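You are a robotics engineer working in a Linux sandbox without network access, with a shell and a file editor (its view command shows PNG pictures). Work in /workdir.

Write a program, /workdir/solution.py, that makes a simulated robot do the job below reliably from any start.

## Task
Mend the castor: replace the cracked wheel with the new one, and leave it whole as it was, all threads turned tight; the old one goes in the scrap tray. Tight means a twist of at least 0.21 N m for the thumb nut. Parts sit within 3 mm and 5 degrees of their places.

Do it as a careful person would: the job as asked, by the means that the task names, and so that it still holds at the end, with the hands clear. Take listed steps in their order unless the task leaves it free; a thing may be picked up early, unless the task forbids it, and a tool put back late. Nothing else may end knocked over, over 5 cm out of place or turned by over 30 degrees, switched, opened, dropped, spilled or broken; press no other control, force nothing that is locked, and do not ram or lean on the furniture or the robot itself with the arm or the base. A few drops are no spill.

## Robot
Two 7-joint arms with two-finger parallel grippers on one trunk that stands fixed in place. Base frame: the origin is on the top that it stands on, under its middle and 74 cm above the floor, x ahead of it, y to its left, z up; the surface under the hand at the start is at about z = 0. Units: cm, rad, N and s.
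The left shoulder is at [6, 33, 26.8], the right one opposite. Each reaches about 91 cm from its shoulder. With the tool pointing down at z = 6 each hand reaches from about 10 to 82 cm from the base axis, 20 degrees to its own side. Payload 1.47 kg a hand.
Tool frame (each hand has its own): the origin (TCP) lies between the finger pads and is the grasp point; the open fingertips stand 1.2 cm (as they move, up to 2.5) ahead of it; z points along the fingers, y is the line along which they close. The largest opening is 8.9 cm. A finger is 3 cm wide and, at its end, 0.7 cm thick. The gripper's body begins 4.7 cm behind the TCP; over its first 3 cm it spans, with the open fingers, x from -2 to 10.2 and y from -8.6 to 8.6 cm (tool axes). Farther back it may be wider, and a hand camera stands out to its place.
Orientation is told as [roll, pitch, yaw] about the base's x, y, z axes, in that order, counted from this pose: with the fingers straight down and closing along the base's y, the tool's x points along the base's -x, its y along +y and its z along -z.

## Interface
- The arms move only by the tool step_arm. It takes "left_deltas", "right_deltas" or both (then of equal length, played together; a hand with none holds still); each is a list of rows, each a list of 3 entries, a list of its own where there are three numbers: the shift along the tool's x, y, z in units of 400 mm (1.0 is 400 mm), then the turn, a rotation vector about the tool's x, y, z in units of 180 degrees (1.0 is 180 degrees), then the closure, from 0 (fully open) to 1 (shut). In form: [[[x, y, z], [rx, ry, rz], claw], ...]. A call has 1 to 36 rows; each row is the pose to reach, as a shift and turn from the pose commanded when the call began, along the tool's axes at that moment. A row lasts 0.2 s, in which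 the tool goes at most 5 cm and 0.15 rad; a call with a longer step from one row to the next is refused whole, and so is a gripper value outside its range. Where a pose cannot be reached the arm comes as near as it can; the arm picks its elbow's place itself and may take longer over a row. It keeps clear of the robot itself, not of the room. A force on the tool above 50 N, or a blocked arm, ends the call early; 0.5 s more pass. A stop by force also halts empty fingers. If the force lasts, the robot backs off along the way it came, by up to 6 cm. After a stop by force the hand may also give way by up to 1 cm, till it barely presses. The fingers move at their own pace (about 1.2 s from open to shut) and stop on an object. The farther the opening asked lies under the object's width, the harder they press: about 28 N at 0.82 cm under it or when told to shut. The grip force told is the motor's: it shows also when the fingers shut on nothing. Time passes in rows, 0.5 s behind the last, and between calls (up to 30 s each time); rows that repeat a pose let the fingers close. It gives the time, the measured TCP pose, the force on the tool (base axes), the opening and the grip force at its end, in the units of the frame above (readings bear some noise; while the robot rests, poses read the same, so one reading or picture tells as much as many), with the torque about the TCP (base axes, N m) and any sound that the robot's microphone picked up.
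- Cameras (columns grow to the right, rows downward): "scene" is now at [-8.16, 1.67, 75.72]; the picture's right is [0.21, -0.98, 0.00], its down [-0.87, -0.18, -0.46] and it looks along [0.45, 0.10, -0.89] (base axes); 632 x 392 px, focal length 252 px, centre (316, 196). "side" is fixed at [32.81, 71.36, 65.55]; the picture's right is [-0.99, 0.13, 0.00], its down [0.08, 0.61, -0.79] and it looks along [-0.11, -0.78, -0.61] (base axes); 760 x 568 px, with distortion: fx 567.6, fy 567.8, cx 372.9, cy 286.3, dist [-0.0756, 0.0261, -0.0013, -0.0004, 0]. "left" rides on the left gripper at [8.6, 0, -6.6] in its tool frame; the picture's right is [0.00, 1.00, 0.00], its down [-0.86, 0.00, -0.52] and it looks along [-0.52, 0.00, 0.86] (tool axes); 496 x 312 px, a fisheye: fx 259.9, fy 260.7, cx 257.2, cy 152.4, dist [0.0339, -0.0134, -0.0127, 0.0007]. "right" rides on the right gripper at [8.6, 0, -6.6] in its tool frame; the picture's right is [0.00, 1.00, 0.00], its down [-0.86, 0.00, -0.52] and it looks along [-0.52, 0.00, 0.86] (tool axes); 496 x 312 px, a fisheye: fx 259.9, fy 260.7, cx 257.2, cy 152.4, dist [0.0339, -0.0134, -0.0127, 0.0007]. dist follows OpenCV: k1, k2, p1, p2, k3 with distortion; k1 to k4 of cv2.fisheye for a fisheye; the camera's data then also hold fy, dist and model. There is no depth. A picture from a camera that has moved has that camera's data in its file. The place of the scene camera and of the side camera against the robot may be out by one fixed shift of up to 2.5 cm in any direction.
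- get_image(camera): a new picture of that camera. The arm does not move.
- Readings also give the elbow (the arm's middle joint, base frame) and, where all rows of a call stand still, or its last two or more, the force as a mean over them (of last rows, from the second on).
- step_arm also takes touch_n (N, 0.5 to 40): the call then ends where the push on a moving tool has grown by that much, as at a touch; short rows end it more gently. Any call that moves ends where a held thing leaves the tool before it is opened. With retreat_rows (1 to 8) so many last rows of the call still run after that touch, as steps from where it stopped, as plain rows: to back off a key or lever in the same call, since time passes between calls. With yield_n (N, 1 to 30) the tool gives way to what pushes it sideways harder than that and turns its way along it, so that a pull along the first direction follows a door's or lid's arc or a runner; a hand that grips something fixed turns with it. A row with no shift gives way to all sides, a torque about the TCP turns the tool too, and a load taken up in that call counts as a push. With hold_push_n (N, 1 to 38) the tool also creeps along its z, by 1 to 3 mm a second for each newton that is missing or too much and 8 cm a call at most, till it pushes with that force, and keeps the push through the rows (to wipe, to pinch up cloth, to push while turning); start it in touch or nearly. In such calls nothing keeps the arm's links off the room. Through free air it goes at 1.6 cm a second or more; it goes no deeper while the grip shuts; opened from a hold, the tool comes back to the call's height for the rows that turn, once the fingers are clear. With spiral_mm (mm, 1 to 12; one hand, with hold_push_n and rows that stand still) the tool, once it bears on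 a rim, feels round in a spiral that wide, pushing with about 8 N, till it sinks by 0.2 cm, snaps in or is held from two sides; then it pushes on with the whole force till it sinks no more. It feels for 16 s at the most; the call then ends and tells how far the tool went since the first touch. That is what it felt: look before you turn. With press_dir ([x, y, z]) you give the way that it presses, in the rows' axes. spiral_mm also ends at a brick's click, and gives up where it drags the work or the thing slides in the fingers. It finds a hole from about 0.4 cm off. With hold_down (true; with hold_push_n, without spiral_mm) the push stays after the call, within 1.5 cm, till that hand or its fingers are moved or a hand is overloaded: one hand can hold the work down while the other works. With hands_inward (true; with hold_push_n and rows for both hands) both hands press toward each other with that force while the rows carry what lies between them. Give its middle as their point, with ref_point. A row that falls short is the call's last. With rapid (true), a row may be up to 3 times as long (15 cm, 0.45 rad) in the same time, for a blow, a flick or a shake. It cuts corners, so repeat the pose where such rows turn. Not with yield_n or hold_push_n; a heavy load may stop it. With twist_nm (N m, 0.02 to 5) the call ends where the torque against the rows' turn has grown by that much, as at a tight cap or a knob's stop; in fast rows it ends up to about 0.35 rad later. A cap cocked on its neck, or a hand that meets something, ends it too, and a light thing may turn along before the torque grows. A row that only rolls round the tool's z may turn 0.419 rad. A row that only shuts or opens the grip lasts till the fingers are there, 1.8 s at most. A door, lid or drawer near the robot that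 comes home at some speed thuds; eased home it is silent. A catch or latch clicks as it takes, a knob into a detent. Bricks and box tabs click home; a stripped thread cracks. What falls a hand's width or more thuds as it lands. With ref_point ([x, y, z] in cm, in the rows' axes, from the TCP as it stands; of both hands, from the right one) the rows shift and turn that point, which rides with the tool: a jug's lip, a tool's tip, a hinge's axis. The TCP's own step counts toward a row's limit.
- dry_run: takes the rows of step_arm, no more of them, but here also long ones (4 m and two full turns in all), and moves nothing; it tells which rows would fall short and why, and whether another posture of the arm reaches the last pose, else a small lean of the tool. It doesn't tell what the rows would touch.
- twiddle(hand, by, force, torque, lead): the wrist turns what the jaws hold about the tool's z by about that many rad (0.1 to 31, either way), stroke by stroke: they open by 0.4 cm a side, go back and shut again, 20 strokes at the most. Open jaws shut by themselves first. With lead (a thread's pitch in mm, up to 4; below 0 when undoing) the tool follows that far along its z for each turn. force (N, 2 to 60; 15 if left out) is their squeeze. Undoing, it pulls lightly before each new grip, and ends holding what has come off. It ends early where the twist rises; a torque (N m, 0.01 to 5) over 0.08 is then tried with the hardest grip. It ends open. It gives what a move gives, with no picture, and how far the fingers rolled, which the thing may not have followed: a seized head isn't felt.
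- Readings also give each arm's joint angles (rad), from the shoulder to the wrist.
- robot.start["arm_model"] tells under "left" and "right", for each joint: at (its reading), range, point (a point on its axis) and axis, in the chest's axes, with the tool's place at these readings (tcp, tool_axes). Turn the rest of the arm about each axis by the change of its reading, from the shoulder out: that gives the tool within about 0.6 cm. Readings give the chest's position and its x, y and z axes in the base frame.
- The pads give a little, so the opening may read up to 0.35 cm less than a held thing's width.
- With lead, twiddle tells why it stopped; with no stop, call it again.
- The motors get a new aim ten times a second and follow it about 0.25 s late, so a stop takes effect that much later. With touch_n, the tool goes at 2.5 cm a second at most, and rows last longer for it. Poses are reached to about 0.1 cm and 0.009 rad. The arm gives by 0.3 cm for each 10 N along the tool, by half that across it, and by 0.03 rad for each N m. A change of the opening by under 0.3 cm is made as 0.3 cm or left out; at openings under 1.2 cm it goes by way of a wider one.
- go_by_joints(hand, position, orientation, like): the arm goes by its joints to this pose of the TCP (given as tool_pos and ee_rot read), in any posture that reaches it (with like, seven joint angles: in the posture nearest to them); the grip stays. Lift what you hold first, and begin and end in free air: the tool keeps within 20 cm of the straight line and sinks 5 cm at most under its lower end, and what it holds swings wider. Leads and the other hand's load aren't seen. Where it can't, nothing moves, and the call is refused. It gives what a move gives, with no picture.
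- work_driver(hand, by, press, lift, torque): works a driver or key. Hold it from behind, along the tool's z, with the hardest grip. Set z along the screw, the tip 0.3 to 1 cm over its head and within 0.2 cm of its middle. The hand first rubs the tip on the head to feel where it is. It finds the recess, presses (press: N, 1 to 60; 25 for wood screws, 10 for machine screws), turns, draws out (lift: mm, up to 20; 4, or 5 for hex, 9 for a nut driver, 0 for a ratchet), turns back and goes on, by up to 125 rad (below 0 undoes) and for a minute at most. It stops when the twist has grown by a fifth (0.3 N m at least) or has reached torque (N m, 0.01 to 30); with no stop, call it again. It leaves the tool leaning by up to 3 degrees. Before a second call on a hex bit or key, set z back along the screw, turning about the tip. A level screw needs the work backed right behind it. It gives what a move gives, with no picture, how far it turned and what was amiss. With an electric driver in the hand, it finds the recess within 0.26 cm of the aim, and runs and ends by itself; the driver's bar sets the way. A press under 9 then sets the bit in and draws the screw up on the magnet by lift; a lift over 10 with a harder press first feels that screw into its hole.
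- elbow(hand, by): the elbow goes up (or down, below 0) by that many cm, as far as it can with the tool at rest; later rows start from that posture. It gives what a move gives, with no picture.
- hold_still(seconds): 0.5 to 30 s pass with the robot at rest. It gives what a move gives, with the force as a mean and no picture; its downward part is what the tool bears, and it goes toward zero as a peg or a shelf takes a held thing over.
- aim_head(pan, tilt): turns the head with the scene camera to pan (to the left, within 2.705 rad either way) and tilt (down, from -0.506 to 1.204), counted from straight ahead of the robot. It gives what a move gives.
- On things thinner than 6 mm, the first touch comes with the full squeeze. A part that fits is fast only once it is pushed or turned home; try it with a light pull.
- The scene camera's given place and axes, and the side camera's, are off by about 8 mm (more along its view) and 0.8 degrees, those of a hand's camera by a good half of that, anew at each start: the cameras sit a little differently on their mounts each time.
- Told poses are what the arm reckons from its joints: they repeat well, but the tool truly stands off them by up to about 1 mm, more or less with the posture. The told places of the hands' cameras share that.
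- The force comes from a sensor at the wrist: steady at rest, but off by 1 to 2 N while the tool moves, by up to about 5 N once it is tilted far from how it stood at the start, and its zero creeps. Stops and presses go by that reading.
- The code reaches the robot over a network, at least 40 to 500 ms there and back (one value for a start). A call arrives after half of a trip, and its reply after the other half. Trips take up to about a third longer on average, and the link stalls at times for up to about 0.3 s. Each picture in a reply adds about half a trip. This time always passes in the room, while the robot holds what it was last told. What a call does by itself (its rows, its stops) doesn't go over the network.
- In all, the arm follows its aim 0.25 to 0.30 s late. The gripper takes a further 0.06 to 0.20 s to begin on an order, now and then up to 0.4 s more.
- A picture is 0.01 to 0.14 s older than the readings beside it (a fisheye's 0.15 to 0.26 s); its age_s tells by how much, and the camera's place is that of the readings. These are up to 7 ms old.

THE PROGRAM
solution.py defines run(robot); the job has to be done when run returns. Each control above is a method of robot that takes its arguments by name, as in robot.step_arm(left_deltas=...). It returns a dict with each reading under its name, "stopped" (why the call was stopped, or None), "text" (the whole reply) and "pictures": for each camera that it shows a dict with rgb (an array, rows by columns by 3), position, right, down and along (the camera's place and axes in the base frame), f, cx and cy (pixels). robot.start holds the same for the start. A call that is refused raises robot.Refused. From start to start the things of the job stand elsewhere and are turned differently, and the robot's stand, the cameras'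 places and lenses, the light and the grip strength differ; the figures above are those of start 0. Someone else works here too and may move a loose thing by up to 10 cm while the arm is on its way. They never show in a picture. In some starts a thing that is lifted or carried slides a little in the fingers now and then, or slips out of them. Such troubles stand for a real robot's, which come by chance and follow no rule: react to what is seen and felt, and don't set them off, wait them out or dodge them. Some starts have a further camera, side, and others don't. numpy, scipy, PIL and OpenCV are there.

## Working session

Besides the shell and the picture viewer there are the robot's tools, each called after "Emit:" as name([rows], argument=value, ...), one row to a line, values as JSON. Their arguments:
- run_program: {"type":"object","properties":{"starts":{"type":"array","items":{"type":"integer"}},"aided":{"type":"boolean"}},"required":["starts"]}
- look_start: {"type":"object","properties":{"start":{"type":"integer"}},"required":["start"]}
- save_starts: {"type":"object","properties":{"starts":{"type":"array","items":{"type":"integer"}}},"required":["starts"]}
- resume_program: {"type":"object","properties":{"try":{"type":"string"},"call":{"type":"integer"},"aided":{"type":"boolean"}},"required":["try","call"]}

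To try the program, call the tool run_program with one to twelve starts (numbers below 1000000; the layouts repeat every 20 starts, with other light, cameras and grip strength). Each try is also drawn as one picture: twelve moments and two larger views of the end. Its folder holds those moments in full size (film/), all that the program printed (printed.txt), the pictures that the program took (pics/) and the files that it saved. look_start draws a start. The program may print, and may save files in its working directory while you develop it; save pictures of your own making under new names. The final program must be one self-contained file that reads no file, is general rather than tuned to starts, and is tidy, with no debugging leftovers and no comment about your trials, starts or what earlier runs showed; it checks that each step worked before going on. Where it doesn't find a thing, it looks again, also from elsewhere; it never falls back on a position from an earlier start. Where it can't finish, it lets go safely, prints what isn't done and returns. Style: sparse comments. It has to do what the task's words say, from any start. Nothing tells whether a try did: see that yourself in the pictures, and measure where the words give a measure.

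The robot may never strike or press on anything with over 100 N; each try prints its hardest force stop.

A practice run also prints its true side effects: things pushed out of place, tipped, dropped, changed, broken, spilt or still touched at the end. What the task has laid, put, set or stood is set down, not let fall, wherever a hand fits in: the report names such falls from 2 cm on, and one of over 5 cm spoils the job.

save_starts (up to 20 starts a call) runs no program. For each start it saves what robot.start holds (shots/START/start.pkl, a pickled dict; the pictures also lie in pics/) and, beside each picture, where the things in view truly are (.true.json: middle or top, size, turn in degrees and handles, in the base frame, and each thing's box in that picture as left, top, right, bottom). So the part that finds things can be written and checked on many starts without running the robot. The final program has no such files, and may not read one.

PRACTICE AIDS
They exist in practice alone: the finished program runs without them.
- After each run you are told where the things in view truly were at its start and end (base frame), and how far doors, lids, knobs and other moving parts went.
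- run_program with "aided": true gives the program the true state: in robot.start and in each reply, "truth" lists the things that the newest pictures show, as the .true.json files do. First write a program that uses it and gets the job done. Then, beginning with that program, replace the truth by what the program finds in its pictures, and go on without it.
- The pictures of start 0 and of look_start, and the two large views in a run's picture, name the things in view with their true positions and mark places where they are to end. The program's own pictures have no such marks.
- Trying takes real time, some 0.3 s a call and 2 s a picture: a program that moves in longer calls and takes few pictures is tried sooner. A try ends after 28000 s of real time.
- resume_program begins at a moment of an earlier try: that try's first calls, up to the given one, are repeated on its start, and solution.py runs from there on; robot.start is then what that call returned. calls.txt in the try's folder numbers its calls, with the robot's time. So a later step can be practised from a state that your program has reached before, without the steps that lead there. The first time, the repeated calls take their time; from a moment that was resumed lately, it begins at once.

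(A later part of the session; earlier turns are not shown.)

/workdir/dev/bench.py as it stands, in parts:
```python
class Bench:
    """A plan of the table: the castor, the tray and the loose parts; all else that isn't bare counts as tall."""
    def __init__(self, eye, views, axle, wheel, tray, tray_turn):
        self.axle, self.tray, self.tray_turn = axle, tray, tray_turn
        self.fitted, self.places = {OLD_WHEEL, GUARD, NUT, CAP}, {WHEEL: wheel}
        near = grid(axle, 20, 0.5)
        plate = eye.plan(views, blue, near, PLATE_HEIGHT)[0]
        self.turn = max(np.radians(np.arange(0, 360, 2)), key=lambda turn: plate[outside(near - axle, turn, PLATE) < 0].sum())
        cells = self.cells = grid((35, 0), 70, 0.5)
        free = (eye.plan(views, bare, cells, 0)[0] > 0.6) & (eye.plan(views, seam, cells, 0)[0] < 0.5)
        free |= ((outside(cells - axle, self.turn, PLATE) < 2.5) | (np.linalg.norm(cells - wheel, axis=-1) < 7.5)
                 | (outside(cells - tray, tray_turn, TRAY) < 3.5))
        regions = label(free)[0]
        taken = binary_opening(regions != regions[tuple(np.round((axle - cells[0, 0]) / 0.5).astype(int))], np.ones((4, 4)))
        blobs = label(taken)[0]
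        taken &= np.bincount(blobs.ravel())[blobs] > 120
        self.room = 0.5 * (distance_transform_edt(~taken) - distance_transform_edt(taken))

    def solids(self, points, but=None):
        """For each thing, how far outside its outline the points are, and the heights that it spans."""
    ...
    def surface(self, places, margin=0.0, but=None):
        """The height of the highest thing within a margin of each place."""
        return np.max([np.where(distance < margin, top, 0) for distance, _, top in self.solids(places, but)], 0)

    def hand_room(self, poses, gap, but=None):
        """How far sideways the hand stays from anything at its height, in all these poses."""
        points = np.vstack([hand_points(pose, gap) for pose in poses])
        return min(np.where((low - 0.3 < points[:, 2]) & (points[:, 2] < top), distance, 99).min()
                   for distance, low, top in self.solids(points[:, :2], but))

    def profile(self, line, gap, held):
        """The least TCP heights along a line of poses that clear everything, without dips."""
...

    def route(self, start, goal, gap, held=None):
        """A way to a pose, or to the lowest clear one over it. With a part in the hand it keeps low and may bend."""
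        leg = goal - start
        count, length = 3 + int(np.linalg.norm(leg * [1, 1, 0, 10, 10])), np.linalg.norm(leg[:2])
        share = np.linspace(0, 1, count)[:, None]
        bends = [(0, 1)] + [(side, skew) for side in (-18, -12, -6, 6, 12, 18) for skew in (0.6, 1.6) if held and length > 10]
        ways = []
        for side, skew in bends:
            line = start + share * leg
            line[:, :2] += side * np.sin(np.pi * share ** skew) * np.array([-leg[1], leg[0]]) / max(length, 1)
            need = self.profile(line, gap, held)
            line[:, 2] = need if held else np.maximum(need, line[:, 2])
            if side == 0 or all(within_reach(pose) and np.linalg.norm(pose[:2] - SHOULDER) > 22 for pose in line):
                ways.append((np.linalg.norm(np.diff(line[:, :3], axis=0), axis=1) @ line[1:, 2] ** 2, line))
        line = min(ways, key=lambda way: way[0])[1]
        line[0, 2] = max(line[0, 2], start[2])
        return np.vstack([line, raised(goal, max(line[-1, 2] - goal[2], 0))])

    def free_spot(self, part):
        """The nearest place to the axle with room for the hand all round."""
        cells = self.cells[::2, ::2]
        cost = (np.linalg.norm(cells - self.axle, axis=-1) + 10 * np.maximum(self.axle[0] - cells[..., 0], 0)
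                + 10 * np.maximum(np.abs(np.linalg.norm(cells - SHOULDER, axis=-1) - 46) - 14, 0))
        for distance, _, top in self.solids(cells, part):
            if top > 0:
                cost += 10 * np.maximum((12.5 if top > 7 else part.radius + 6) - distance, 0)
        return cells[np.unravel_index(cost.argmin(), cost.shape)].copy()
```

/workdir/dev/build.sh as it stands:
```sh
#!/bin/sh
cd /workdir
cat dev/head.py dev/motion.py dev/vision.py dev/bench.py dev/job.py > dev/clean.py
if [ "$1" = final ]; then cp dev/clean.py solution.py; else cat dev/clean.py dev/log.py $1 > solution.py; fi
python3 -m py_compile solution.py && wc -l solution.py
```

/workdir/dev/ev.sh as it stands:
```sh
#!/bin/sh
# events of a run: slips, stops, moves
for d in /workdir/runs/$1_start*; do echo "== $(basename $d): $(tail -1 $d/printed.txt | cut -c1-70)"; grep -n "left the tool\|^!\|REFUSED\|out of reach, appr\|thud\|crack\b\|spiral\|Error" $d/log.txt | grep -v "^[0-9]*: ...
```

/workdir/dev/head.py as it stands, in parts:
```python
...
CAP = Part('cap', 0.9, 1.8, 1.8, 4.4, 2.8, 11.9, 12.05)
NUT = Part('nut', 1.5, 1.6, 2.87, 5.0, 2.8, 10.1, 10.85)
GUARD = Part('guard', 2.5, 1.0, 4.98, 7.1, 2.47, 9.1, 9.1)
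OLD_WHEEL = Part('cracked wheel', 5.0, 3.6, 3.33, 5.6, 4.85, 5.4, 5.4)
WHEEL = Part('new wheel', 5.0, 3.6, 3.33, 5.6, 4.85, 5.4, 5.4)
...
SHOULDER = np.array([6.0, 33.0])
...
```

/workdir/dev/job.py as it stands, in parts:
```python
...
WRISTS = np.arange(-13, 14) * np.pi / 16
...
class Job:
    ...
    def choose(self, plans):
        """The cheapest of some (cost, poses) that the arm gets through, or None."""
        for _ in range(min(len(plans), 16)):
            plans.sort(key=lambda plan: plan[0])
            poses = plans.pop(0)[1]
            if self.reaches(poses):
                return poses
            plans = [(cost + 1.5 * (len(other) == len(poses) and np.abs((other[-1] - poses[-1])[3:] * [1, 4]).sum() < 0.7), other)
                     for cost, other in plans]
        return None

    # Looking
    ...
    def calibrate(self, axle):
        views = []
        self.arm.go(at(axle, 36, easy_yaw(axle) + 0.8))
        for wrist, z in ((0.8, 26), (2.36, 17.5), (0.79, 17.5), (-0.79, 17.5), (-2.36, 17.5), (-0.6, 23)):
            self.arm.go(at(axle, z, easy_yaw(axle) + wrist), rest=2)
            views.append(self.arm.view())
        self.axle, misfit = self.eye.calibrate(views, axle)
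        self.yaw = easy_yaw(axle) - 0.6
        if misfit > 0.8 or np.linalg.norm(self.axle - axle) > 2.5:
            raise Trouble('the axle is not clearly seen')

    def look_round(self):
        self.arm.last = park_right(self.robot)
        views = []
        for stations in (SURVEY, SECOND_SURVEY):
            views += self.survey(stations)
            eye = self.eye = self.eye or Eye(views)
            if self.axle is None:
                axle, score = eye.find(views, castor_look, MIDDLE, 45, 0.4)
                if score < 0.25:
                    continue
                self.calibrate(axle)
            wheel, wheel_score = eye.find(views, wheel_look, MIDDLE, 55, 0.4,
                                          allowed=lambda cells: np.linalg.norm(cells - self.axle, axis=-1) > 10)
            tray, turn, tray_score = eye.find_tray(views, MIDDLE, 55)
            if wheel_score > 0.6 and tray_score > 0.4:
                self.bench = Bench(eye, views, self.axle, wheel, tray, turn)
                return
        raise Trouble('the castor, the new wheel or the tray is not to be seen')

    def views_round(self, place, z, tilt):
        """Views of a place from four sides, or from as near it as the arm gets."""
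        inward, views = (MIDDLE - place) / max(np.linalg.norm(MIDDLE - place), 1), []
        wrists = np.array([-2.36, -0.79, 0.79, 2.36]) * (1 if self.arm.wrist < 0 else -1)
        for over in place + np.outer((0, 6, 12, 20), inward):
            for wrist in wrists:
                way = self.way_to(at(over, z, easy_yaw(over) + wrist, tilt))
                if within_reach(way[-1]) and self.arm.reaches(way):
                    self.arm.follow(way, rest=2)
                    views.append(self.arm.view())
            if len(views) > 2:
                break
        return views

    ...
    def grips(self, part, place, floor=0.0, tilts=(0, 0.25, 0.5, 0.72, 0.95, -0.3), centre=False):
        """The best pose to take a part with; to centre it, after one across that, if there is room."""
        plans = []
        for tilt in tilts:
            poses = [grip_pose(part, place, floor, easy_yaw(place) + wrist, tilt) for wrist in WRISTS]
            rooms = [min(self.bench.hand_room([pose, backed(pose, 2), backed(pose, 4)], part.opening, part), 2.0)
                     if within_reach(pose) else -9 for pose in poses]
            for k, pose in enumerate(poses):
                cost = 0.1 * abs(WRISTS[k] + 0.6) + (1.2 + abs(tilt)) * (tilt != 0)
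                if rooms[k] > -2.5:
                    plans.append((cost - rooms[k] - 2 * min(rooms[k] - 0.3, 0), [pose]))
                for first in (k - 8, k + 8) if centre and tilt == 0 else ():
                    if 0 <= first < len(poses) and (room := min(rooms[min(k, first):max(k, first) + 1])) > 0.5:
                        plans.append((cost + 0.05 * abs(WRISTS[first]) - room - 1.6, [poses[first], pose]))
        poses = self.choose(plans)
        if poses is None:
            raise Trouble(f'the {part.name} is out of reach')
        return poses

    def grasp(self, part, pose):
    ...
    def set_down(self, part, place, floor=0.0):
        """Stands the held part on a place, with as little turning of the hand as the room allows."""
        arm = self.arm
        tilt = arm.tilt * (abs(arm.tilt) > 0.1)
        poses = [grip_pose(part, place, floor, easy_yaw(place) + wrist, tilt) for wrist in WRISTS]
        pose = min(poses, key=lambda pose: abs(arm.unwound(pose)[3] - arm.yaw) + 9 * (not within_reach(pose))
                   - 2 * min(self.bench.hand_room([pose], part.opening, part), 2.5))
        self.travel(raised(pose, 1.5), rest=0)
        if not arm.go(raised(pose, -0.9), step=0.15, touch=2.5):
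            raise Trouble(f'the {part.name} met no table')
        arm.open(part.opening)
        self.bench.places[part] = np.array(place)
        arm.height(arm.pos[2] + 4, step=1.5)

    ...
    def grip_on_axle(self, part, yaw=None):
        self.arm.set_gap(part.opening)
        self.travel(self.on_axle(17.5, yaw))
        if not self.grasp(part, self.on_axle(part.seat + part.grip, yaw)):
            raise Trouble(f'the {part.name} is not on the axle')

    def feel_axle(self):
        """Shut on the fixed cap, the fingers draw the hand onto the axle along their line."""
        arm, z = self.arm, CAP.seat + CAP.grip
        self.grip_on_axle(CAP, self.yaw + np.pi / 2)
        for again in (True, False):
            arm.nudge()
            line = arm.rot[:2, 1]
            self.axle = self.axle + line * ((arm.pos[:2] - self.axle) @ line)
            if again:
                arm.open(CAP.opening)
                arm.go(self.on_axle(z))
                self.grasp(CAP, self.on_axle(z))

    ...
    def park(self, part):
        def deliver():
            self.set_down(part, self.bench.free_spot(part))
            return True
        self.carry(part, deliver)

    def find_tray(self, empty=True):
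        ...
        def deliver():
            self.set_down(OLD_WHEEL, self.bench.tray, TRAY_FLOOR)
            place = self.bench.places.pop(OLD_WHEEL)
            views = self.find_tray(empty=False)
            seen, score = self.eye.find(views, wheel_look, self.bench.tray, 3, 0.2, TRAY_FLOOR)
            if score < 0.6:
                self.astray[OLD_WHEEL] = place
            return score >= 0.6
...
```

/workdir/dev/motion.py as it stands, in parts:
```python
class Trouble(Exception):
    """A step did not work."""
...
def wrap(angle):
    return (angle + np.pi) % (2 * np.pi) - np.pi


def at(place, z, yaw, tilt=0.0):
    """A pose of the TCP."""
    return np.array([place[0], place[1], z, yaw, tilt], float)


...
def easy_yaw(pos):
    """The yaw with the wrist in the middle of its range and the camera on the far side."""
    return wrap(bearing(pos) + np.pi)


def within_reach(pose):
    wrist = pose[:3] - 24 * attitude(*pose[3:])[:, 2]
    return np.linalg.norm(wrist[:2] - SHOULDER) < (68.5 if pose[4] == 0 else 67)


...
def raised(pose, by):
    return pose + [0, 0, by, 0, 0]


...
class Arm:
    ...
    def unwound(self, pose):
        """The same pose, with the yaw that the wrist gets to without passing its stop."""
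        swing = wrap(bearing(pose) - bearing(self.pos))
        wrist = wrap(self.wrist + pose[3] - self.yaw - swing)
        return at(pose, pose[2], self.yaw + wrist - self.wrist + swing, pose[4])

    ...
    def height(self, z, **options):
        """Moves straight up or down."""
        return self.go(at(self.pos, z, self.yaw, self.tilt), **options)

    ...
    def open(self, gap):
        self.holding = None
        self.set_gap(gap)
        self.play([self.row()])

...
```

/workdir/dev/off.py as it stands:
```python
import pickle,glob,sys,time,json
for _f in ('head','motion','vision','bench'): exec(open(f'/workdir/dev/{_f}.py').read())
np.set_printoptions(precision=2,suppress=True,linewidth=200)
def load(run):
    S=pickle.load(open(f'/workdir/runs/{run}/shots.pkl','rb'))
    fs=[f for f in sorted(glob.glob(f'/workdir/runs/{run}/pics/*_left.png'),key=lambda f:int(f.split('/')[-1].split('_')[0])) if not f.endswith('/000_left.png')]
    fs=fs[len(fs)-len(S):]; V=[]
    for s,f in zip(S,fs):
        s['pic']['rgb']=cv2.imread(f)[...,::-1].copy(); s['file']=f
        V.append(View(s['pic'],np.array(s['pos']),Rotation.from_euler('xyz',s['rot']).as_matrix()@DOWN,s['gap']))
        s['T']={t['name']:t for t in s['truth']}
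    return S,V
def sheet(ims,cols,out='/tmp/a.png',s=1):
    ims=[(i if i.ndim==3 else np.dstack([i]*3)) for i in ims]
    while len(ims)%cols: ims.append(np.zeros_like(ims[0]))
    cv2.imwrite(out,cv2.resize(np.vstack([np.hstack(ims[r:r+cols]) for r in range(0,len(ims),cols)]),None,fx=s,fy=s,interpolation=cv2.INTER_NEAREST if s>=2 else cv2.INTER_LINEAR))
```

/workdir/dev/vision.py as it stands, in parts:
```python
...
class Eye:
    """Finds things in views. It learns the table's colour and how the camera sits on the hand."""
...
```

View /tmp/a.png

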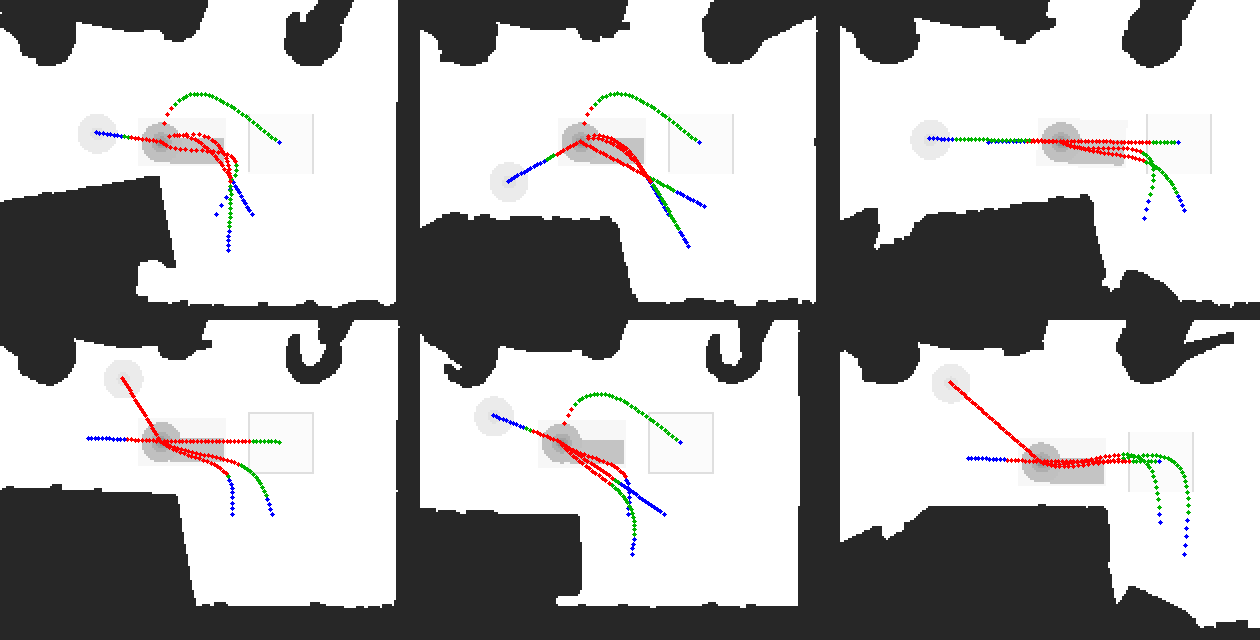

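```bash
cd /workdir; python3 - <<'E'
b=open('dev/bench.py').read()
i=b.index('    def route')
b=b[:i]+'''    def route(self, start, goal, gap, held=None):
        """A way to a pose, or to the lowest clear one over it. With a part in the hand it keeps low and may bend."""
        leg = goal - start
        length = np.linalg.norm(leg[:2])
        share = np.linspace(0, 1, 3 + int(np.linalg.norm(leg * [1, 1, 0, 10, 10])))[:, None]
        ways = []
        for side in (0, -6, 6, -12, 12) if held and length > 10 else (0,):
            line = start + share * leg
            line[:, :2] += side * np.sin(np.pi * share) * np.array([-leg[1], leg[0]]) / max(length, 1)
            need = self.profile(line, gap, held)
            line[:, 2] = need if held else np.maximum(need, line[:, 2])
            if side == 0 or all(within_reach(pose) and np.linalg.norm(pose[:2] - SHOULDER) > 22 for pose in line):
                ways.append(line)
        line = min(ways, key=exposure)
        line[0, 2] = max(line[0, 2], start[2])
        return np.vstack([line, raised(goal, max(line[-1, 2] - goal[2], 0))])

    def free_spot(self, part, yaw):
        """A place with room for the hand all round, and with a short, low way to it from the axle."""
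        cells = self.cells[::6, ::6].reshape(-1, 2)
        crowding = np.maximum(np.abs(np.linalg.norm(cells - SHOULDER, axis=-1) - 46) - 15, 0)
        crowding += np.maximum(20 - np.linalg.norm(cells, axis=-1), 0)
        for distance, _, top in self.solids(cells, part):
            crowding += (top > 0) * np.maximum((12 if top > 7 else part.radius + 6) - distance, 0)
        nearest = np.argsort(np.linalg.norm(cells - self.axle, axis=-1) + 10 * crowding)[:16]

        def cost(index):
            line = np.linspace(at(self.axle, 0, yaw), at(cells[index], 0, yaw), 24)
            line[:, 2] = self.profile(line, part.width, part)
            return exposure(line) + 600 * crowding[index]
        return cells[min(nearest, key=cost)].copy()


def exposure(line):
    """Grows with a way's length and, more so, with its height."""
    return np.linalg.norm(np.diff(line[:, :3], axis=0), axis=1) @ line[1:, 2] ** 2
'''
b=b.replace("self.room = 0.5 * (distance_transform_edt(~taken) - distance_transform_edt(taken))","self.room = 0.5 * (distance_transform_edt(~taken) - distance_transform_edt(taken)) + 0.5")
open('dev/bench.py','w').write(b)
j=open('dev/job.py').read()
j=j.replace("        self.yaw = easy_yaw(axle) - 0.6\n","")
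j=j.replace('''                self.bench = Bench(eye, views, self.axle, wheel, tray, turn)
                return
''','''                self.bench = Bench(eye, views, self.axle, wheel, tray, turn)
                self.yaw = self.axle_yaw()
                return
''')
j=j.replace('''    def views_round''','''    def axle_yaw(self):
        """The yaw for work on the axle that keeps the hand farthest from tall things."""
        def cost(wrist):
            pose = at(self.axle, 16.5, easy_yaw(self.axle) + wrist)
            return abs(wrist + 0.6) - min(self.bench.hand_room([pose], GUARD.width), 9)
        return easy_yaw(self.axle) + min(WRISTS, key=cost)

    def views_round''')
j=j.replace("self.grip_on_axle(CAP, self.yaw + np.pi / 2)","self.grip_on_axle(CAP, self.yaw - np.copysign(np.pi / 2, wrap(self.yaw - easy_yaw(self.axle))))")
j=j.replace('''        def deliver():
            self.set_down(part, self.bench.free_spot(part))
            return True
''','''        def deliver():
            self.set_down(part, place)
            return True
        place = self.bench.free_spot(part, self.yaw)
''').replace("self.set_down(part, self.bench.free_spot(part))","self.set_down(part, self.bench.free_spot(part, self.yaw))")
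open('dev/job.py','w').write(j)
E
cat > /tmp/m.py <<'E'
exec(open('/workdir/dev/off.py').read()); exec(open('/workdir/dev/job.py').read())
ims=[]
for n in (0,1,2,4,5,7,11,14,15):
    S,V=load(f'015_start{n}'); T={}
    for s in S[:6][::-1]: T.update(s['T'])
    eye=Eye(V[:4]); ax,mf=eye.calibrate(V[4:10],np.array(T['cracked wheel']['centre'][:2]))
    tr,turn,_=eye.find_tray(V[:4],(38,0),55); w=np.array(T['new wheel']['centre'][:2])
    b=Bench(eye,V[:4],ax,w,tr,turn); H=b.surface(b.cells,0.3); im=np.dstack([(255-H*8).astype(np.uint8)]*3); im=cv2.resize(im,None,fx=2,fy=2,interpolation=0)
    J=Job.__new__(Job); J.bench=b; J.axle=ax; yaw=J.axle_yaw(); t0=time.time(); out=[]; J.reaches=lambda p:True
    for p in (CAP,NUT,GUARD,OLD_WHEEL,WHEEL):
        s=b.free_spot(p,yaw) if p.radius<4 else tr; b.fitted.discard(p); 
        a,g=at(ax,13.8+p.grip,yaw),at(s,p.grip+1.5,yaw)
        if p is WHEEL: gs=J.grips(p,w,centre=True); a,g=gs[-1],at(ax,14.2+p.grip,yaw)
        r=b.route(a,g,p.width,p)
        if p.radius<4: b.places[p]=s
        out.append(round(float(r[:,2].max()-p.grip),1))
        for q in r: cv2.circle(im,tuple(int(v) for v in ((q[:2]-b.cells[0,0])*4)[::-1]),2,(255,0,0) if q[2]-p.grip<3 else (0,180,0) if q[2]-p.grip<7 else (0,0,255),-1)
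    print(n,round(yaw-easy_yaw(ax),2),out,round(time.time()-t0,1),[(round(g[3]-easy_yaw(w),2),g[4]) for g in gs]); ims.append(im[150:420,100:480])
sheet(ims,3)
E
python3 /tmp/m.py | sed 's/np.float64//g'
```

```text
0 -1.57 [14.2, 14.2, 14.2, 14.2, 14.2] 0.4 [((0.98), (0.0)), ((-0.59), (0.0))]
1 -0.59 [14.2, 14.2, 14.2, 14.2, 14.2] 0.3 [((-2.55), (0.0)), ((-0.98), (0.0))]
2 -0.59 [14.2, 14.2, 14.2, 14.2, 14.2] 0.4 [((0.39), (0.0)), ((-1.18), (0.0))]
4 -1.77 [14.2, 14.2, 14.2, 14.2, 14.2] 0.4 [((0.98), (0.0)), ((-0.59), (0.0))]
5 -1.57 [14.2, 14.2, 14.2, 14.2, 14.3] 0.4 [((0.59), (-0.3))]
7 -1.77 [14.2, 14.2, 14.2, 14.2, 14.3] 0.4 [((-0.59), (0.25))]
11 -0.59 [14.2, 14.2, 14.2, 14.2, 14.2] 0.4 [((2.36), (0.0)), ((0.79), (0.0))]
14 -1.77 [14.2, 14.2, 14.2, 14.2, 14.3] 0.4 [((0.98), (-0.3))]
15 -0.59 [14.2, 14.2, 14.2, 14.2, 14.2] 0.3 [((0.98), (0.0))]
```

View /tmp/a.png

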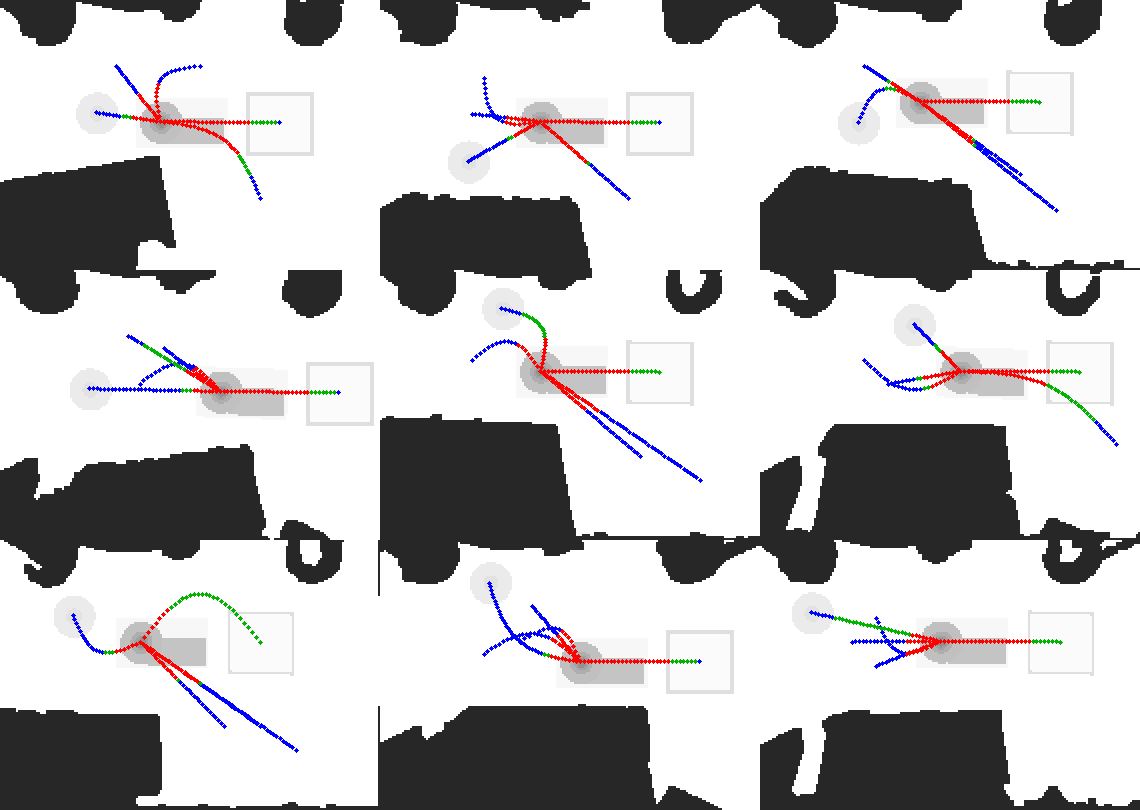

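```bash
cd /workdir; python3 - <<'E'
j=open('dev/job.py').read()
j=j.replace("(1.2 + abs(tilt)) * (tilt != 0)","(2 + abs(tilt)) * (tilt != 0)")
j=j.replace('''        pose = min(poses, key=lambda pose: abs(arm.unwound(pose)[3] - arm.yaw) + 9 * (not within_reach(pose))
                   - 2 * min(self.bench.hand_room([pose], part.opening, part), 2.5))
''','''        pose, = self.choose([(abs(arm.unwound(pose)[3] - arm.yaw) - 2 * min(self.bench.hand_room([pose], part.opening, part), 2.5),
                              [pose]) for pose in poses if within_reach(pose)])
''')
j=j.replace('''that the arm gets through, or None."""''','''that the arm gets through."""''').replace('''                     for cost, other in plans]
        return None
''','''                     for cost, other in plans]
        raise Trouble('a place is out of reach')
''').replace('''        poses = self.choose(plans)
        if poses is None:
            raise Trouble(f'the {part.name} is out of reach')
        return poses
''','''        return self.choose(plans)
''')
open('dev/job.py','w').write(j)
b=open('dev/bench.py').read()
b=b.replace("crowding += np.maximum(20 - np.linalg.norm(cells, axis=-1), 0)","crowding += np.maximum(20 - cells[:, 0], 0) + np.maximum(22 - np.linalg.norm(cells - SHOULDER * [1, -1], axis=-1), 0)")
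open('dev/bench.py','w').write(b)
E
dev/build.sh
```

```text
1043 solution.py
```

Emit:
run_program(starts=[8,9,10,13,16,17,18,1,6,14,11,2], aided=true)

```text
start 8: the program ran to its end; ended at 680 s after 307 calls; force stops 0; side effects: none; picture: runs/018_start8/film.png
truly, at the start (base frame, cm): new wheel middle [30.6, -24.9, 1.8], turned 114.0 degrees; thread guard middle [32.9, -4.9, 9.6], turned -90.0 degrees; thumb nut middle [32.9, -4.9, 10.9], turned -90.0 degrees; axle cap middle [32.9, -4.9, 12.8], turned -90.0 degrees; cracked wheel middle [32.9, -4.9, 7.2], turned -90.0 degrees; castor scrap top [32.9, 25.1, 0.4], turned -90.0 degrees; scrap tray middle [32.9, 25.1, 2.0], turned -90.0 degrees; leaflet middle [58.7, -6.4, 13.3], turned -88.0 degrees
truly, at the end (base frame, cm): new wheel middle [32.8, -4.9, 7.2], turned 80.0 degrees; thread guard middle [33.0, -4.8, 9.6], turned -179.0 degrees; thumb nut middle [32.9, -4.9, 10.9], turned -76.0 degrees; axle cap middle [32.9, -4.9, 12.8], turned -124.0 degrees; cracked wheel middle [32.8, 24.7, 2.2], turned -90.0 degrees; castor scrap top [32.9, 25.1, 0.4], turned -90.0 degrees; leaflet middle [58.7, -6.4, 13.3], turned -88.0 degrees; scrap tray middle [32.9, 25.1, 2.0], turned -90.0 degrees
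The castor is mended.

start 9: the program ran to its end; ended at 417 s after 202 calls; force stops 0; side effects: none; picture: runs/018_start9/film.png
truly, at the start (base frame, cm): new wheel middle [29.8, -26.0, 1.8], turned 66.0 degrees; thread guard middle [32.9, -4.9, 9.6], turned -90.0 degrees; thumb nut middle [32.9, -4.9, 10.9], turned -90.0 degrees; axle cap middle [32.9, -4.9, 12.8], turned -90.0 degrees; cracked wheel middle [32.9, -4.9, 7.2], turned -90.0 degrees; castor scrap top [32.9, 25.1, 0.4], turned -90.0 degrees; scrap tray middle [32.9, 25.1, 2.0], turned -90.0 degrees; leaflet middle [59.3, -23.3, 13.3], turned -101.0 degrees
truly, at the end (base frame, cm): new wheel middle [32.9, -4.9, 7.2], turned 79.0 degrees; thread guard middle [32.9, -4.9, 9.6], turned -135.0 degrees; thumb nut middle [31.0, 1.9, 2.2], turned -176.0 degrees; axle cap middle [55.1, 14.0, 0.9], turned -91.0 degrees; cracked wheel middle [33.2, 24.8, 2.2], turned -86.0 degrees; castor scrap top [32.9, 25.1, 0.4], turned -90.0 degrees; scrap tray middle [32.9, 25.1, 2.0], turned -90.0 degrees
Stopped: no retrieval. Not done: tighten the nut; press on the cap.

start 10: the program ran to its end; ended at 559 s after 328 calls; force stops 0; side effects: none; picture: runs/018_start10/film.png
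truly, at the start (base frame, cm): new wheel middle [32.4, -10.3, 1.8], turned 144.0 degrees; thread guard middle [27.9, 5.1, 9.6], turned -90.0 degrees; thumb nut middle [27.9, 5.1, 10.9], turned -90.0 degrees; axle cap middle [27.9, 5.1, 12.8], turned -90.0 degrees; cracked wheel middle [27.9, 5.1, 7.2], turned -90.0 degrees; castor scrap top [27.9, 35.1, 0.4], turned -90.0 degrees; leaflet middle [53.2, -7.7, 13.3], turned -86.0 degrees; scrap tray middle [27.9, 35.1, 2.0], turned -90.0 degrees
truly, at the end (base frame, cm): new wheel middle [27.9, 5.1, 7.2], turned 132.0 degrees; thread guard middle [28.0, 5.1, 9.6], turned -158.0 degrees; thumb nut middle [27.9, 5.1, 10.9], turned -92.0 degrees; axle cap middle [27.9, 5.1, 12.8], turned -133.0 degrees; cracked wheel middle [28.5, 34.9, 2.2], turned -55.0 degrees; castor scrap top [27.9, 35.1, 0.4], turned -90.0 degrees; leaflet middle [53.2, -7.7, 13.3], turned -86.0 degrees; scrap tray middle [27.9, 35.1, 2.0], turned -90.0 degrees
The castor is mended.

start 13: the program ran to its end; ended at 230 s after 136 calls; force stops 0; side effects: none; picture: runs/018_start13/film.png
truly, at the start (base frame, cm): new wheel middle [37.4, -20.1, 1.8], turned -107.0 degrees; thread guard middle [32.9, -4.9, 9.6], turned -90.0 degrees; thumb nut middle [32.9, -4.9, 10.9], turned -90.0 degrees; axle cap middle [32.9, -4.9, 12.8], turned -90.0 degrees; cracked wheel middle [32.9, -4.9, 7.2], turned -90.0 degrees; castor scrap top [32.9, 25.1, 0.4], turned -90.0 degrees; scrap tray middle [32.9, 25.1, 2.0], turned -90.0 degrees; leaflet middle [60.9, -20.4, 13.3], turned -88.0 degrees
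truly, at the end (base frame, cm): new wheel middle [37.4, -20.1, 1.8], turned -107.0 degrees; thread guard middle [43.8, 9.0, 0.5], turned -109.0 degrees; thumb nut middle [18.9, 4.8, 0.8], turned -41.0 degrees; axle cap middle [24.8, -22.1, 0.9], turned -95.0 degrees; cracked wheel middle [32.9, -4.9, 7.2], turned -90.0 degrees; castor scrap top [32.9, 25.1, 0.4], turned -90.0 degrees; scrap tray middle [32.9, 25.1, 2.0], turned -90.0 degrees; leaflet middle [60.9, -20.4, 13.3], turned -88.0 degrees
Stopped: no retrieval. Not done: take off the guard; put the cracked wheel in the tray; fit the new wheel; fit the guard; tighten the nut; press on the cap.

start 16: the program ran to its end; ended at 192 s after 111 calls; force stops 0; side effects: none; picture: runs/018_start16/film.png
truly, at the start (base frame, cm): new wheel middle [28.8, -25.8, 1.8], turned -156.0 degrees; thread guard middle [27.9, 0.1, 9.6], turned -90.0 degrees; thumb nut middle [27.9, 0.1, 10.9], turned -90.0 degrees; axle cap middle [27.9, 0.1, 12.8], turned -90.0 degrees; cracked wheel middle [27.9, 0.1, 7.2], turned -90.0 degrees; castor scrap top [27.9, 30.1, 0.4], turned -90.0 degrees; leaflet middle [54.2, -11.7, 13.3], turned -90.0 degrees; scrap tray middle [27.9, 30.1, 2.0], turned -90.0 degrees
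truly, at the end (base frame, cm): new wheel middle [28.8, -25.8, 1.8], turned -156.0 degrees; thread guard middle [27.9, 0.1, 9.6], turned -90.0 degrees; thumb nut middle [27.9, 0.1, 11.6], turned -34.0 degrees; axle cap middle [22.0, -16.0, 0.9], turned -94.0 degrees; cracked wheel middle [27.9, 0.1, 7.2], turned -90.0 degrees; castor scrap top [27.9, 30.1, 0.4], turned -90.0 degrees; leaflet middle [54.2, -11.7, 13.3], turned -90.0 degrees; scrap tray middle [27.9, 30.1, 2.0], turned -90.0 degrees
Stopped: the nut does not come off. Not done: undo the nut; take off the guard; put the cracked wheel in the tray; fit the new wheel; fit the guard; tighten the nut; press on the cap.

start 17: the program ran to its end; ended at 615 s after 293 calls; force stops 0; side effects: none; picture: runs/018_start17/film.png
truly, at the start (base frame, cm): new wheel middle [27.7, -23.5, 1.8], turned -149.0 degrees; thread guard middle [32.9, 0.1, 9.6], turned -90.0 degrees; thumb nut middle [32.9, 0.1, 10.9], turned -90.0 degrees; axle cap middle [32.9, 0.1, 12.8], turned -90.0 degrees; cracked wheel middle [32.9, 0.1, 7.2], turned -90.0 degrees; castor scrap top [32.9, 30.1, 0.4], turned -90.0 degrees; scrap tray middle [32.9, 30.1, 2.0], turned -90.0 degrees; leaflet middle [58.0, -17.0, 13.3], turned -89.0 degrees
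truly, at the end (base frame, cm): new wheel middle [32.9, 0.1, 7.2], turned 173.0 degrees; thread guard middle [33.0, 0.1, 9.6], turned -146.0 degrees; thumb nut middle [32.9, 0.1, 10.9], turned -29.0 degrees; axle cap middle [32.9, 0.1, 12.8], turned -119.0 degrees; cracked wheel middle [32.9, 30.0, 2.2], turned -91.0 degrees; castor scrap top [32.9, 30.1, 0.4], turned -90.0 degrees; leaflet middle [58.0, -17.0, 13.3], turned -89.0 degrees; scrap tray middle [32.9, 30.1, 2.0], turned -90.0 degrees
The castor is mended.

start 18: the program ran to its end; ended at 217 s after 121 calls; force stops 0; side effects: none; picture: runs/018_start18/film.png
truly, at the start (base frame, cm): new wheel middle [32.2, -25.8, 1.8], turned -115.0 degrees; thread guard middle [27.9, -9.9, 9.6], turned -90.0 degrees; thumb nut middle [27.9, -9.9, 10.9], turned -90.0 degrees; axle cap middle [27.9, -9.9, 12.8], turned -90.0 degrees; cracked wheel middle [27.9, -9.9, 7.2], turned -90.0 degrees; castor scrap top [27.9, 20.1, 0.4], turned -90.0 degrees; leaflet middle [52.5, -16.5, 13.3], turned -92.0 degrees; scrap tray middle [27.9, 20.1, 2.0], turned -90.0 degrees
truly, at the end (base frame, cm): new wheel middle [32.2, -25.8, 1.8], turned -115.0 degrees; thread guard middle [27.9, -9.9, 9.6], turned -90.0 degrees; thumb nut middle [27.9, -9.9, 11.6], turned -67.0 degrees; axle cap middle [42.9, 22.9, 0.9], turned -87.0 degrees; cracked wheel middle [27.9, -9.9, 7.2], turned -90.0 degrees; castor scrap top [27.9, 20.1, 0.4], turned -90.0 degrees; leaflet middle [52.5, -16.5, 13.3], turned -92.0 degrees; scrap tray middle [27.9, 20.1, 2.0], turned -90.0 degrees
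Stopped: the nut does not come off. Not done: undo the nut; take off the guard; put the cracked wheel in the tray; fit the new wheel; fit the guard; tighten the nut; press on the cap.

start 1: the program ran to its end; ended at 600 s after 295 calls; force stops 0; side effects: none; picture: runs/018_start1/film.png
truly, at the start (base frame, cm): new wheel middle [42.8, -23.0, 1.8], turned -162.0 degrees; thread guard middle [32.9, -4.9, 9.6], turned -90.0 degrees; thumb nut middle [32.9, -4.9, 10.9], turned -90.0 degrees; axle cap middle [32.9, -4.9, 12.8], turned -90.0 degrees; cracked wheel middle [32.9, -4.9, 7.2], turned -90.0 degrees; castor scrap top [32.9, 25.1, 0.4], turned -90.0 degrees; leaflet middle [62.4, -17.5, 13.3], turned -90.0 degrees; scrap tray middle [32.9, 25.1, 2.0], turned -90.0 degrees
truly, at the end (base frame, cm): new wheel middle [32.9, -4.8, 7.2], turned -115.0 degrees; thread guard middle [33.0, -4.9, 9.6], turned -134.0 degrees; thumb nut middle [32.9, -4.9, 10.9], turned -16.0 degrees; axle cap middle [32.9, -4.9, 12.8], turned -78.0 degrees; cracked wheel middle [33.2, 24.7, 2.2], turned -86.0 degrees; castor scrap top [32.9, 25.1, 0.4], turned -90.0 degrees; leaflet middle [62.4, -17.5, 13.3], turned -90.0 degrees; scrap tray middle [32.9, 25.1, 2.0], turned -90.0 degrees
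The castor is mended.

start 6: the program ran to its end; ended at 286 s after 157 calls; force stops 0; side effects: none; picture: runs/018_start6/film.png
truly, at the start (base frame, cm): new wheel middle [36.8, -16.4, 1.8], turned -138.0 degrees; thread guard middle [32.9, 5.1, 9.6], turned -90.0 degrees; thumb nut middle [32.9, 5.1, 10.9], turned -90.0 degrees; axle cap middle [32.9, 5.1, 12.8], turned -90.0 degrees; cracked wheel middle [32.9, 5.1, 7.2], turned -90.0 degrees; castor scrap top [32.9, 35.1, 0.4], turned -90.0 degrees; leaflet middle [63.3, -12.1, 13.3], turned -90.0 degrees; scrap tray middle [32.9, 35.1, 2.0], turned -90.0 degrees
truly, at the end (base frame, cm): new wheel middle [36.3, -13.9, 1.8], turned -137.0 degrees; thread guard middle [58.0, 35.0, 0.5], turned -89.0 degrees; thumb nut middle [52.0, 23.0, 0.8], turned -46.0 degrees; axle cap middle [25.0, -16.0, 0.9], turned -90.0 degrees; cracked wheel middle [32.9, 34.9, 2.2], turned -90.0 degrees; castor scrap top [32.9, 35.1, 0.4], turned -90.0 degrees; leaflet middle [63.3, -12.1, 13.3], turned -90.0 degrees
Stopped: no retrieval. Not done: fit the new wheel; fit the guard; tighten the nut; press on the cap.

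start 14: the program ran to its end; ended at 563 s after 299 calls; force stops 0; side effects: none; picture: runs/018_start14/film.png
truly, at the start (base frame, cm): new wheel middle [13.1, -17.5, 1.8], turned 173.0 degrees; thread guard middle [32.9, 5.1, 9.6], turned -90.0 degrees; thumb nut middle [32.9, 5.1, 10.9], turned -90.0 degrees; axle cap middle [32.9, 5.1, 12.8], turned -90.0 degrees; cracked wheel middle [32.9, 5.1, 7.2], turned -90.0 degrees; castor scrap top [32.9, 35.1, 0.4], turned -90.0 degrees; leaflet middle [53.8, -0.2, 13.3], turned -91.0 degrees; scrap tray middle [32.9, 35.1, 2.0], turned -90.0 degrees
truly, at the end (base frame, cm): new wheel middle [32.8, 5.1, 7.2], turned 73.0 degrees; thread guard middle [32.9, 5.1, 9.6], turned -134.0 degrees; thumb nut middle [32.9, 5.1, 10.9], turned -123.0 degrees; axle cap middle [32.9, 5.1, 12.8], turned -135.0 degrees; cracked wheel middle [32.8, 34.7, 2.2], turned -85.0 degrees; castor scrap top [32.9, 35.1, 0.4], turned -90.0 degrees; leaflet middle [53.8, -0.2, 13.3], turned -91.0 degrees; scrap tray middle [32.9, 35.1, 2.0], turned -90.0 degrees
The castor is mended.

start 11: the program ran to its end; ended at 575 s after 311 calls; force stops 0; side effects: none; picture: runs/018_start11/film.png
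truly, at the start (base frame, cm): new wheel middle [21.4, -26.7, 1.8], turned 51.0 degrees; thread guard middle [27.9, -9.9, 9.6], turned -90.0 degrees; thumb nut middle [27.9, -9.9, 10.9], turned -90.0 degrees; axle cap middle [27.9, -9.9, 12.8], turned -90.0 degrees; cracked wheel middle [27.9, -9.9, 7.2], turned -90.0 degrees; castor scrap top [27.9, 20.1, 0.4], turned -90.0 degrees; leaflet middle [55.5, -27.0, 13.3], turned -91.0 degrees; scrap tray middle [27.9, 20.1, 2.0], turned -90.0 degrees
truly, at the end (base frame, cm): new wheel middle [28.0, -9.9, 7.2], turned -17.0 degrees; thread guard middle [27.9, -9.9, 9.6], turned -143.0 degrees; thumb nut middle [27.9, -9.9, 10.9], turned -107.0 degrees; axle cap middle [27.9, -9.9, 12.8], turned -78.0 degrees; cracked wheel middle [28.0, 20.0, 2.2], turned -91.0 degrees; castor scrap top [28.0, 20.1, 0.4], turned -90.0 degrees; leaflet middle [55.5, -27.0, 13.3], turned -91.0 degrees; scrap tray middle [28.0, 20.1, 2.0], turned -90.0 degrees
The castor is mended.

start 2: the program ran to its end; ended at 552 s after 285 calls; force stops 0; side effects: none; picture: runs/018_start2/film.png
truly, at the start (base frame, cm): new wheel middle [33.2, -20.5, 1.8], turned -167.0 degrees; thread guard middle [27.9, -4.9, 9.6], turned -90.0 degrees; thumb nut middle [27.9, -4.9, 10.9], turned -90.0 degrees; axle cap middle [27.9, -4.9, 12.8], turned -90.0 degrees; cracked wheel middle [27.9, -4.9, 7.2], turned -90.0 degrees; castor scrap top [27.9, 25.1, 0.4], turned -90.0 degrees; leaflet middle [56.4, -15.3, 13.3], turned -96.0 degrees; scrap tray middle [27.9, 25.1, 2.0], turned -90.0 degrees
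truly, at the end (base frame, cm): new wheel middle [27.9, -4.9, 7.2], turned -128.0 degrees; thread guard middle [28.0, -4.9, 9.6], turned -157.0 degrees; thumb nut middle [27.9, -4.9, 10.9], turned -31.0 degrees; axle cap middle [27.9, -4.9, 12.8], turned -134.0 degrees; cracked wheel middle [28.1, 24.8, 2.2], turned -140.0 degrees; castor scrap top [27.9, 25.1, 0.4], turned -90.0 degrees; leaflet middle [56.4, -15.3, 13.3], turned -96.0 degrees; scrap tray middle [27.9, 25.1, 2.0], turned -90.0 degrees
The castor is mended.
```

```bash
cd /workdir; dev/ev.sh 018 230 | grep -v spiral; grep -n "held_fast" -B0 -A4 runs/018_start16/log.txt | sed -e 's/ r=\[[^]]*\]//' | cut -c1-150 | tail -32
```

```text
== 018_start1: The castor is mended.
== 018_start10: The castor is mended.
== 018_start11: The castor is mended.
== 018_start13: Stopped: no retrieval. Not done: take off the guard; put the cracked w
200:  [133] t=225 n=15 p=[46.44, 12.19, 4.1] F=[0.0, -0.9, -0.1] gap=2.44 j7=-1.114  stopped in row 11 (left hand): the held thing left the tool T:thread guard[43.8, 9.0, 0.5]t0y-109.0
208:! park Trouble('no retrieval')
== 018_start14: The castor is mended.
== 018_start16: Stopped: the nut does not come off. Not done: undo the nut; take off t
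170:! park Trouble('the nut does not come off')
== 018_start17: The castor is mended.
== 018_start18: Stopped: the nut does not come off. Not done: undo the nut; take off t
180:! park Trouble('the nut does not come off')
== 018_start2: The castor is mended.
== 018_start6: Stopped: no retrieval. Not done: fit the new wheel; fit the guard; tig
249:  [154] t=280 n=12 p=[34.78, -5.53, 7.74] F=[0.2, 0.0, -0.6] gap=0.0 j7=-0.168  stopped in row 5 (left hand): the held thing left the tool T:new wheel[36.3, -13.9, 1.8]t0y-137.0
258:! fit Trouble('no retrieval')
== 018_start8: The castor is mended.
== 018_start9: Stopped: no retrieval. Not done: tighten the nut; press on the cap.
329:  [199] t=411 n=10 p=[28.43, -1.82, 14.54] F=[0.1, 1.0, 0.4] gap=0.0 j7=-0.094  stopped in row 8 (left hand): the held thing left the tool T:thumb nut[31.0, 2.0, 2.2]t90y-176.0
338:! screw_on Trouble('no retrieval')
--
138:###### held_fast
139-  [89] t=154 n=3 p=[27.89, 0.3, 13.42] F=[-0.7, 2.3, -2.0] Mz=0.02 gap=2.76 j7=2.791  
140-  [90] t=155 n=3 p=[27.89, 0.3, 13.42] F=[-0.3, 2.4, -8.4] Mz=0.0 gap=2.76 j7=2.789  
141-  [91] t=156 n=3 p=[27.89, 0.3, 13.42] F=[-2.8, 5.9, -1.4] Mz=-0.01 gap=2.76 j7=2.789  
142:====== held_fast -> True
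143-###### regrip_nut -2.85 13.46
144-  [92] t=158 n=1 p=[27.9, 0.29, 13.42] F=[0.3, 0.0, 0.2] Mz=-0.01 gap=4.99 j7=2.791  
145-  [93] t=162 n=14 p=[28.01, 0.18, 13.46] F=[0.5, 0.1, 0.2] Mz=0.01 gap=4.99 j7=-2.796  
146-  [94] t=163 n=1 p=[27.92, 0.16, 13.45] F=[0.6, 0.2, 0.0] Mz=-0.01 gap=4.99 j7=-2.782  
--
149:###### held_fast
150-  [97] t=169 n=3 p=[27.95, 0.17, 13.58] F=[0.9, -1.0, -2.8] Mz=0.03 gap=2.92 j7=2.779  
151-  [98] t=170 n=3 p=[27.95, 0.17, 13.58] F=[1.3, -1.5, -5.9] Mz=0.03 gap=2.92 j7=2.777  
152-  [99] t=171 n=3 p=[27.95, 0.17, 13.58] F=[0.0, 0.7, -0.2] Mz=0.02 gap=2.88 j7=2.775  
153:====== held_fast -> True
154-###### regrip_nut -2.85 13.57
155-  [100] t=172 n=1 p=[27.95, 0.17, 13.58] F=[0.3, -0.1, 0.0] Mz=0.0 gap=4.99 j7=2.775  
156-  [101] t=176 n=14 p=[27.92, 0.18, 13.55] F=[0.6, 0.2, -0.1] Mz=0.0 gap=4.99 j7=-2.791  
157-  [102] t=178 n=1 p=[27.92, 0.18, 13.54] F=[0.3, 0.1, 0.0] Mz=0.0 gap=2.95 j7=-2.787  
--
159:###### held_fast
160-  [104] t=182 n=3 p=[27.94, 0.2, 13.73] F=[0.5, 0.2, -0.8] Mz=0.0 gap=2.95 j7=2.786  
161-  [105] t=183 n=3 p=[27.91, 0.21, 13.92] F=[0.5, 0.4, -0.8] Mz=0.0 gap=2.95 j7=2.784   T:thumb nut[27.9, 0.1, 11.9]t0y-33.0
162-  [106] t=185 n=3 p=[27.91, 0.21, 14.0] F=[0.3, 0.2, -0.9] Mz=0.0 gap=2.95 j7=2.782   T:thumb nut[27.9, 0.1, 12.0]t0y-33.0
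163-  [107] t=186 n=3 p=[27.92, 0.22, 14.13] F=[0.3, 0.2, -1.1] Mz=0.01 gap=2.95 j7=2.78   T:thumb nut[27.9, 0.1, 12.1]t0y-33.0
--
165:====== held_fast -> False
166-  [109] t=188 n=8 p=[27.93, 0.21, 13.66] F=[0.5, 0.0, -0.6] Mz=0.0 gap=2.95 j7=2.78 {'touch_n': 12} stopped in row 3 (left hand): the force on the
167-!!!! take_off Trouble('the nut does not come off')
168-!!! take Trouble('the nut does not come off')
169-!! carry Trouble('the nut does not come off')
```

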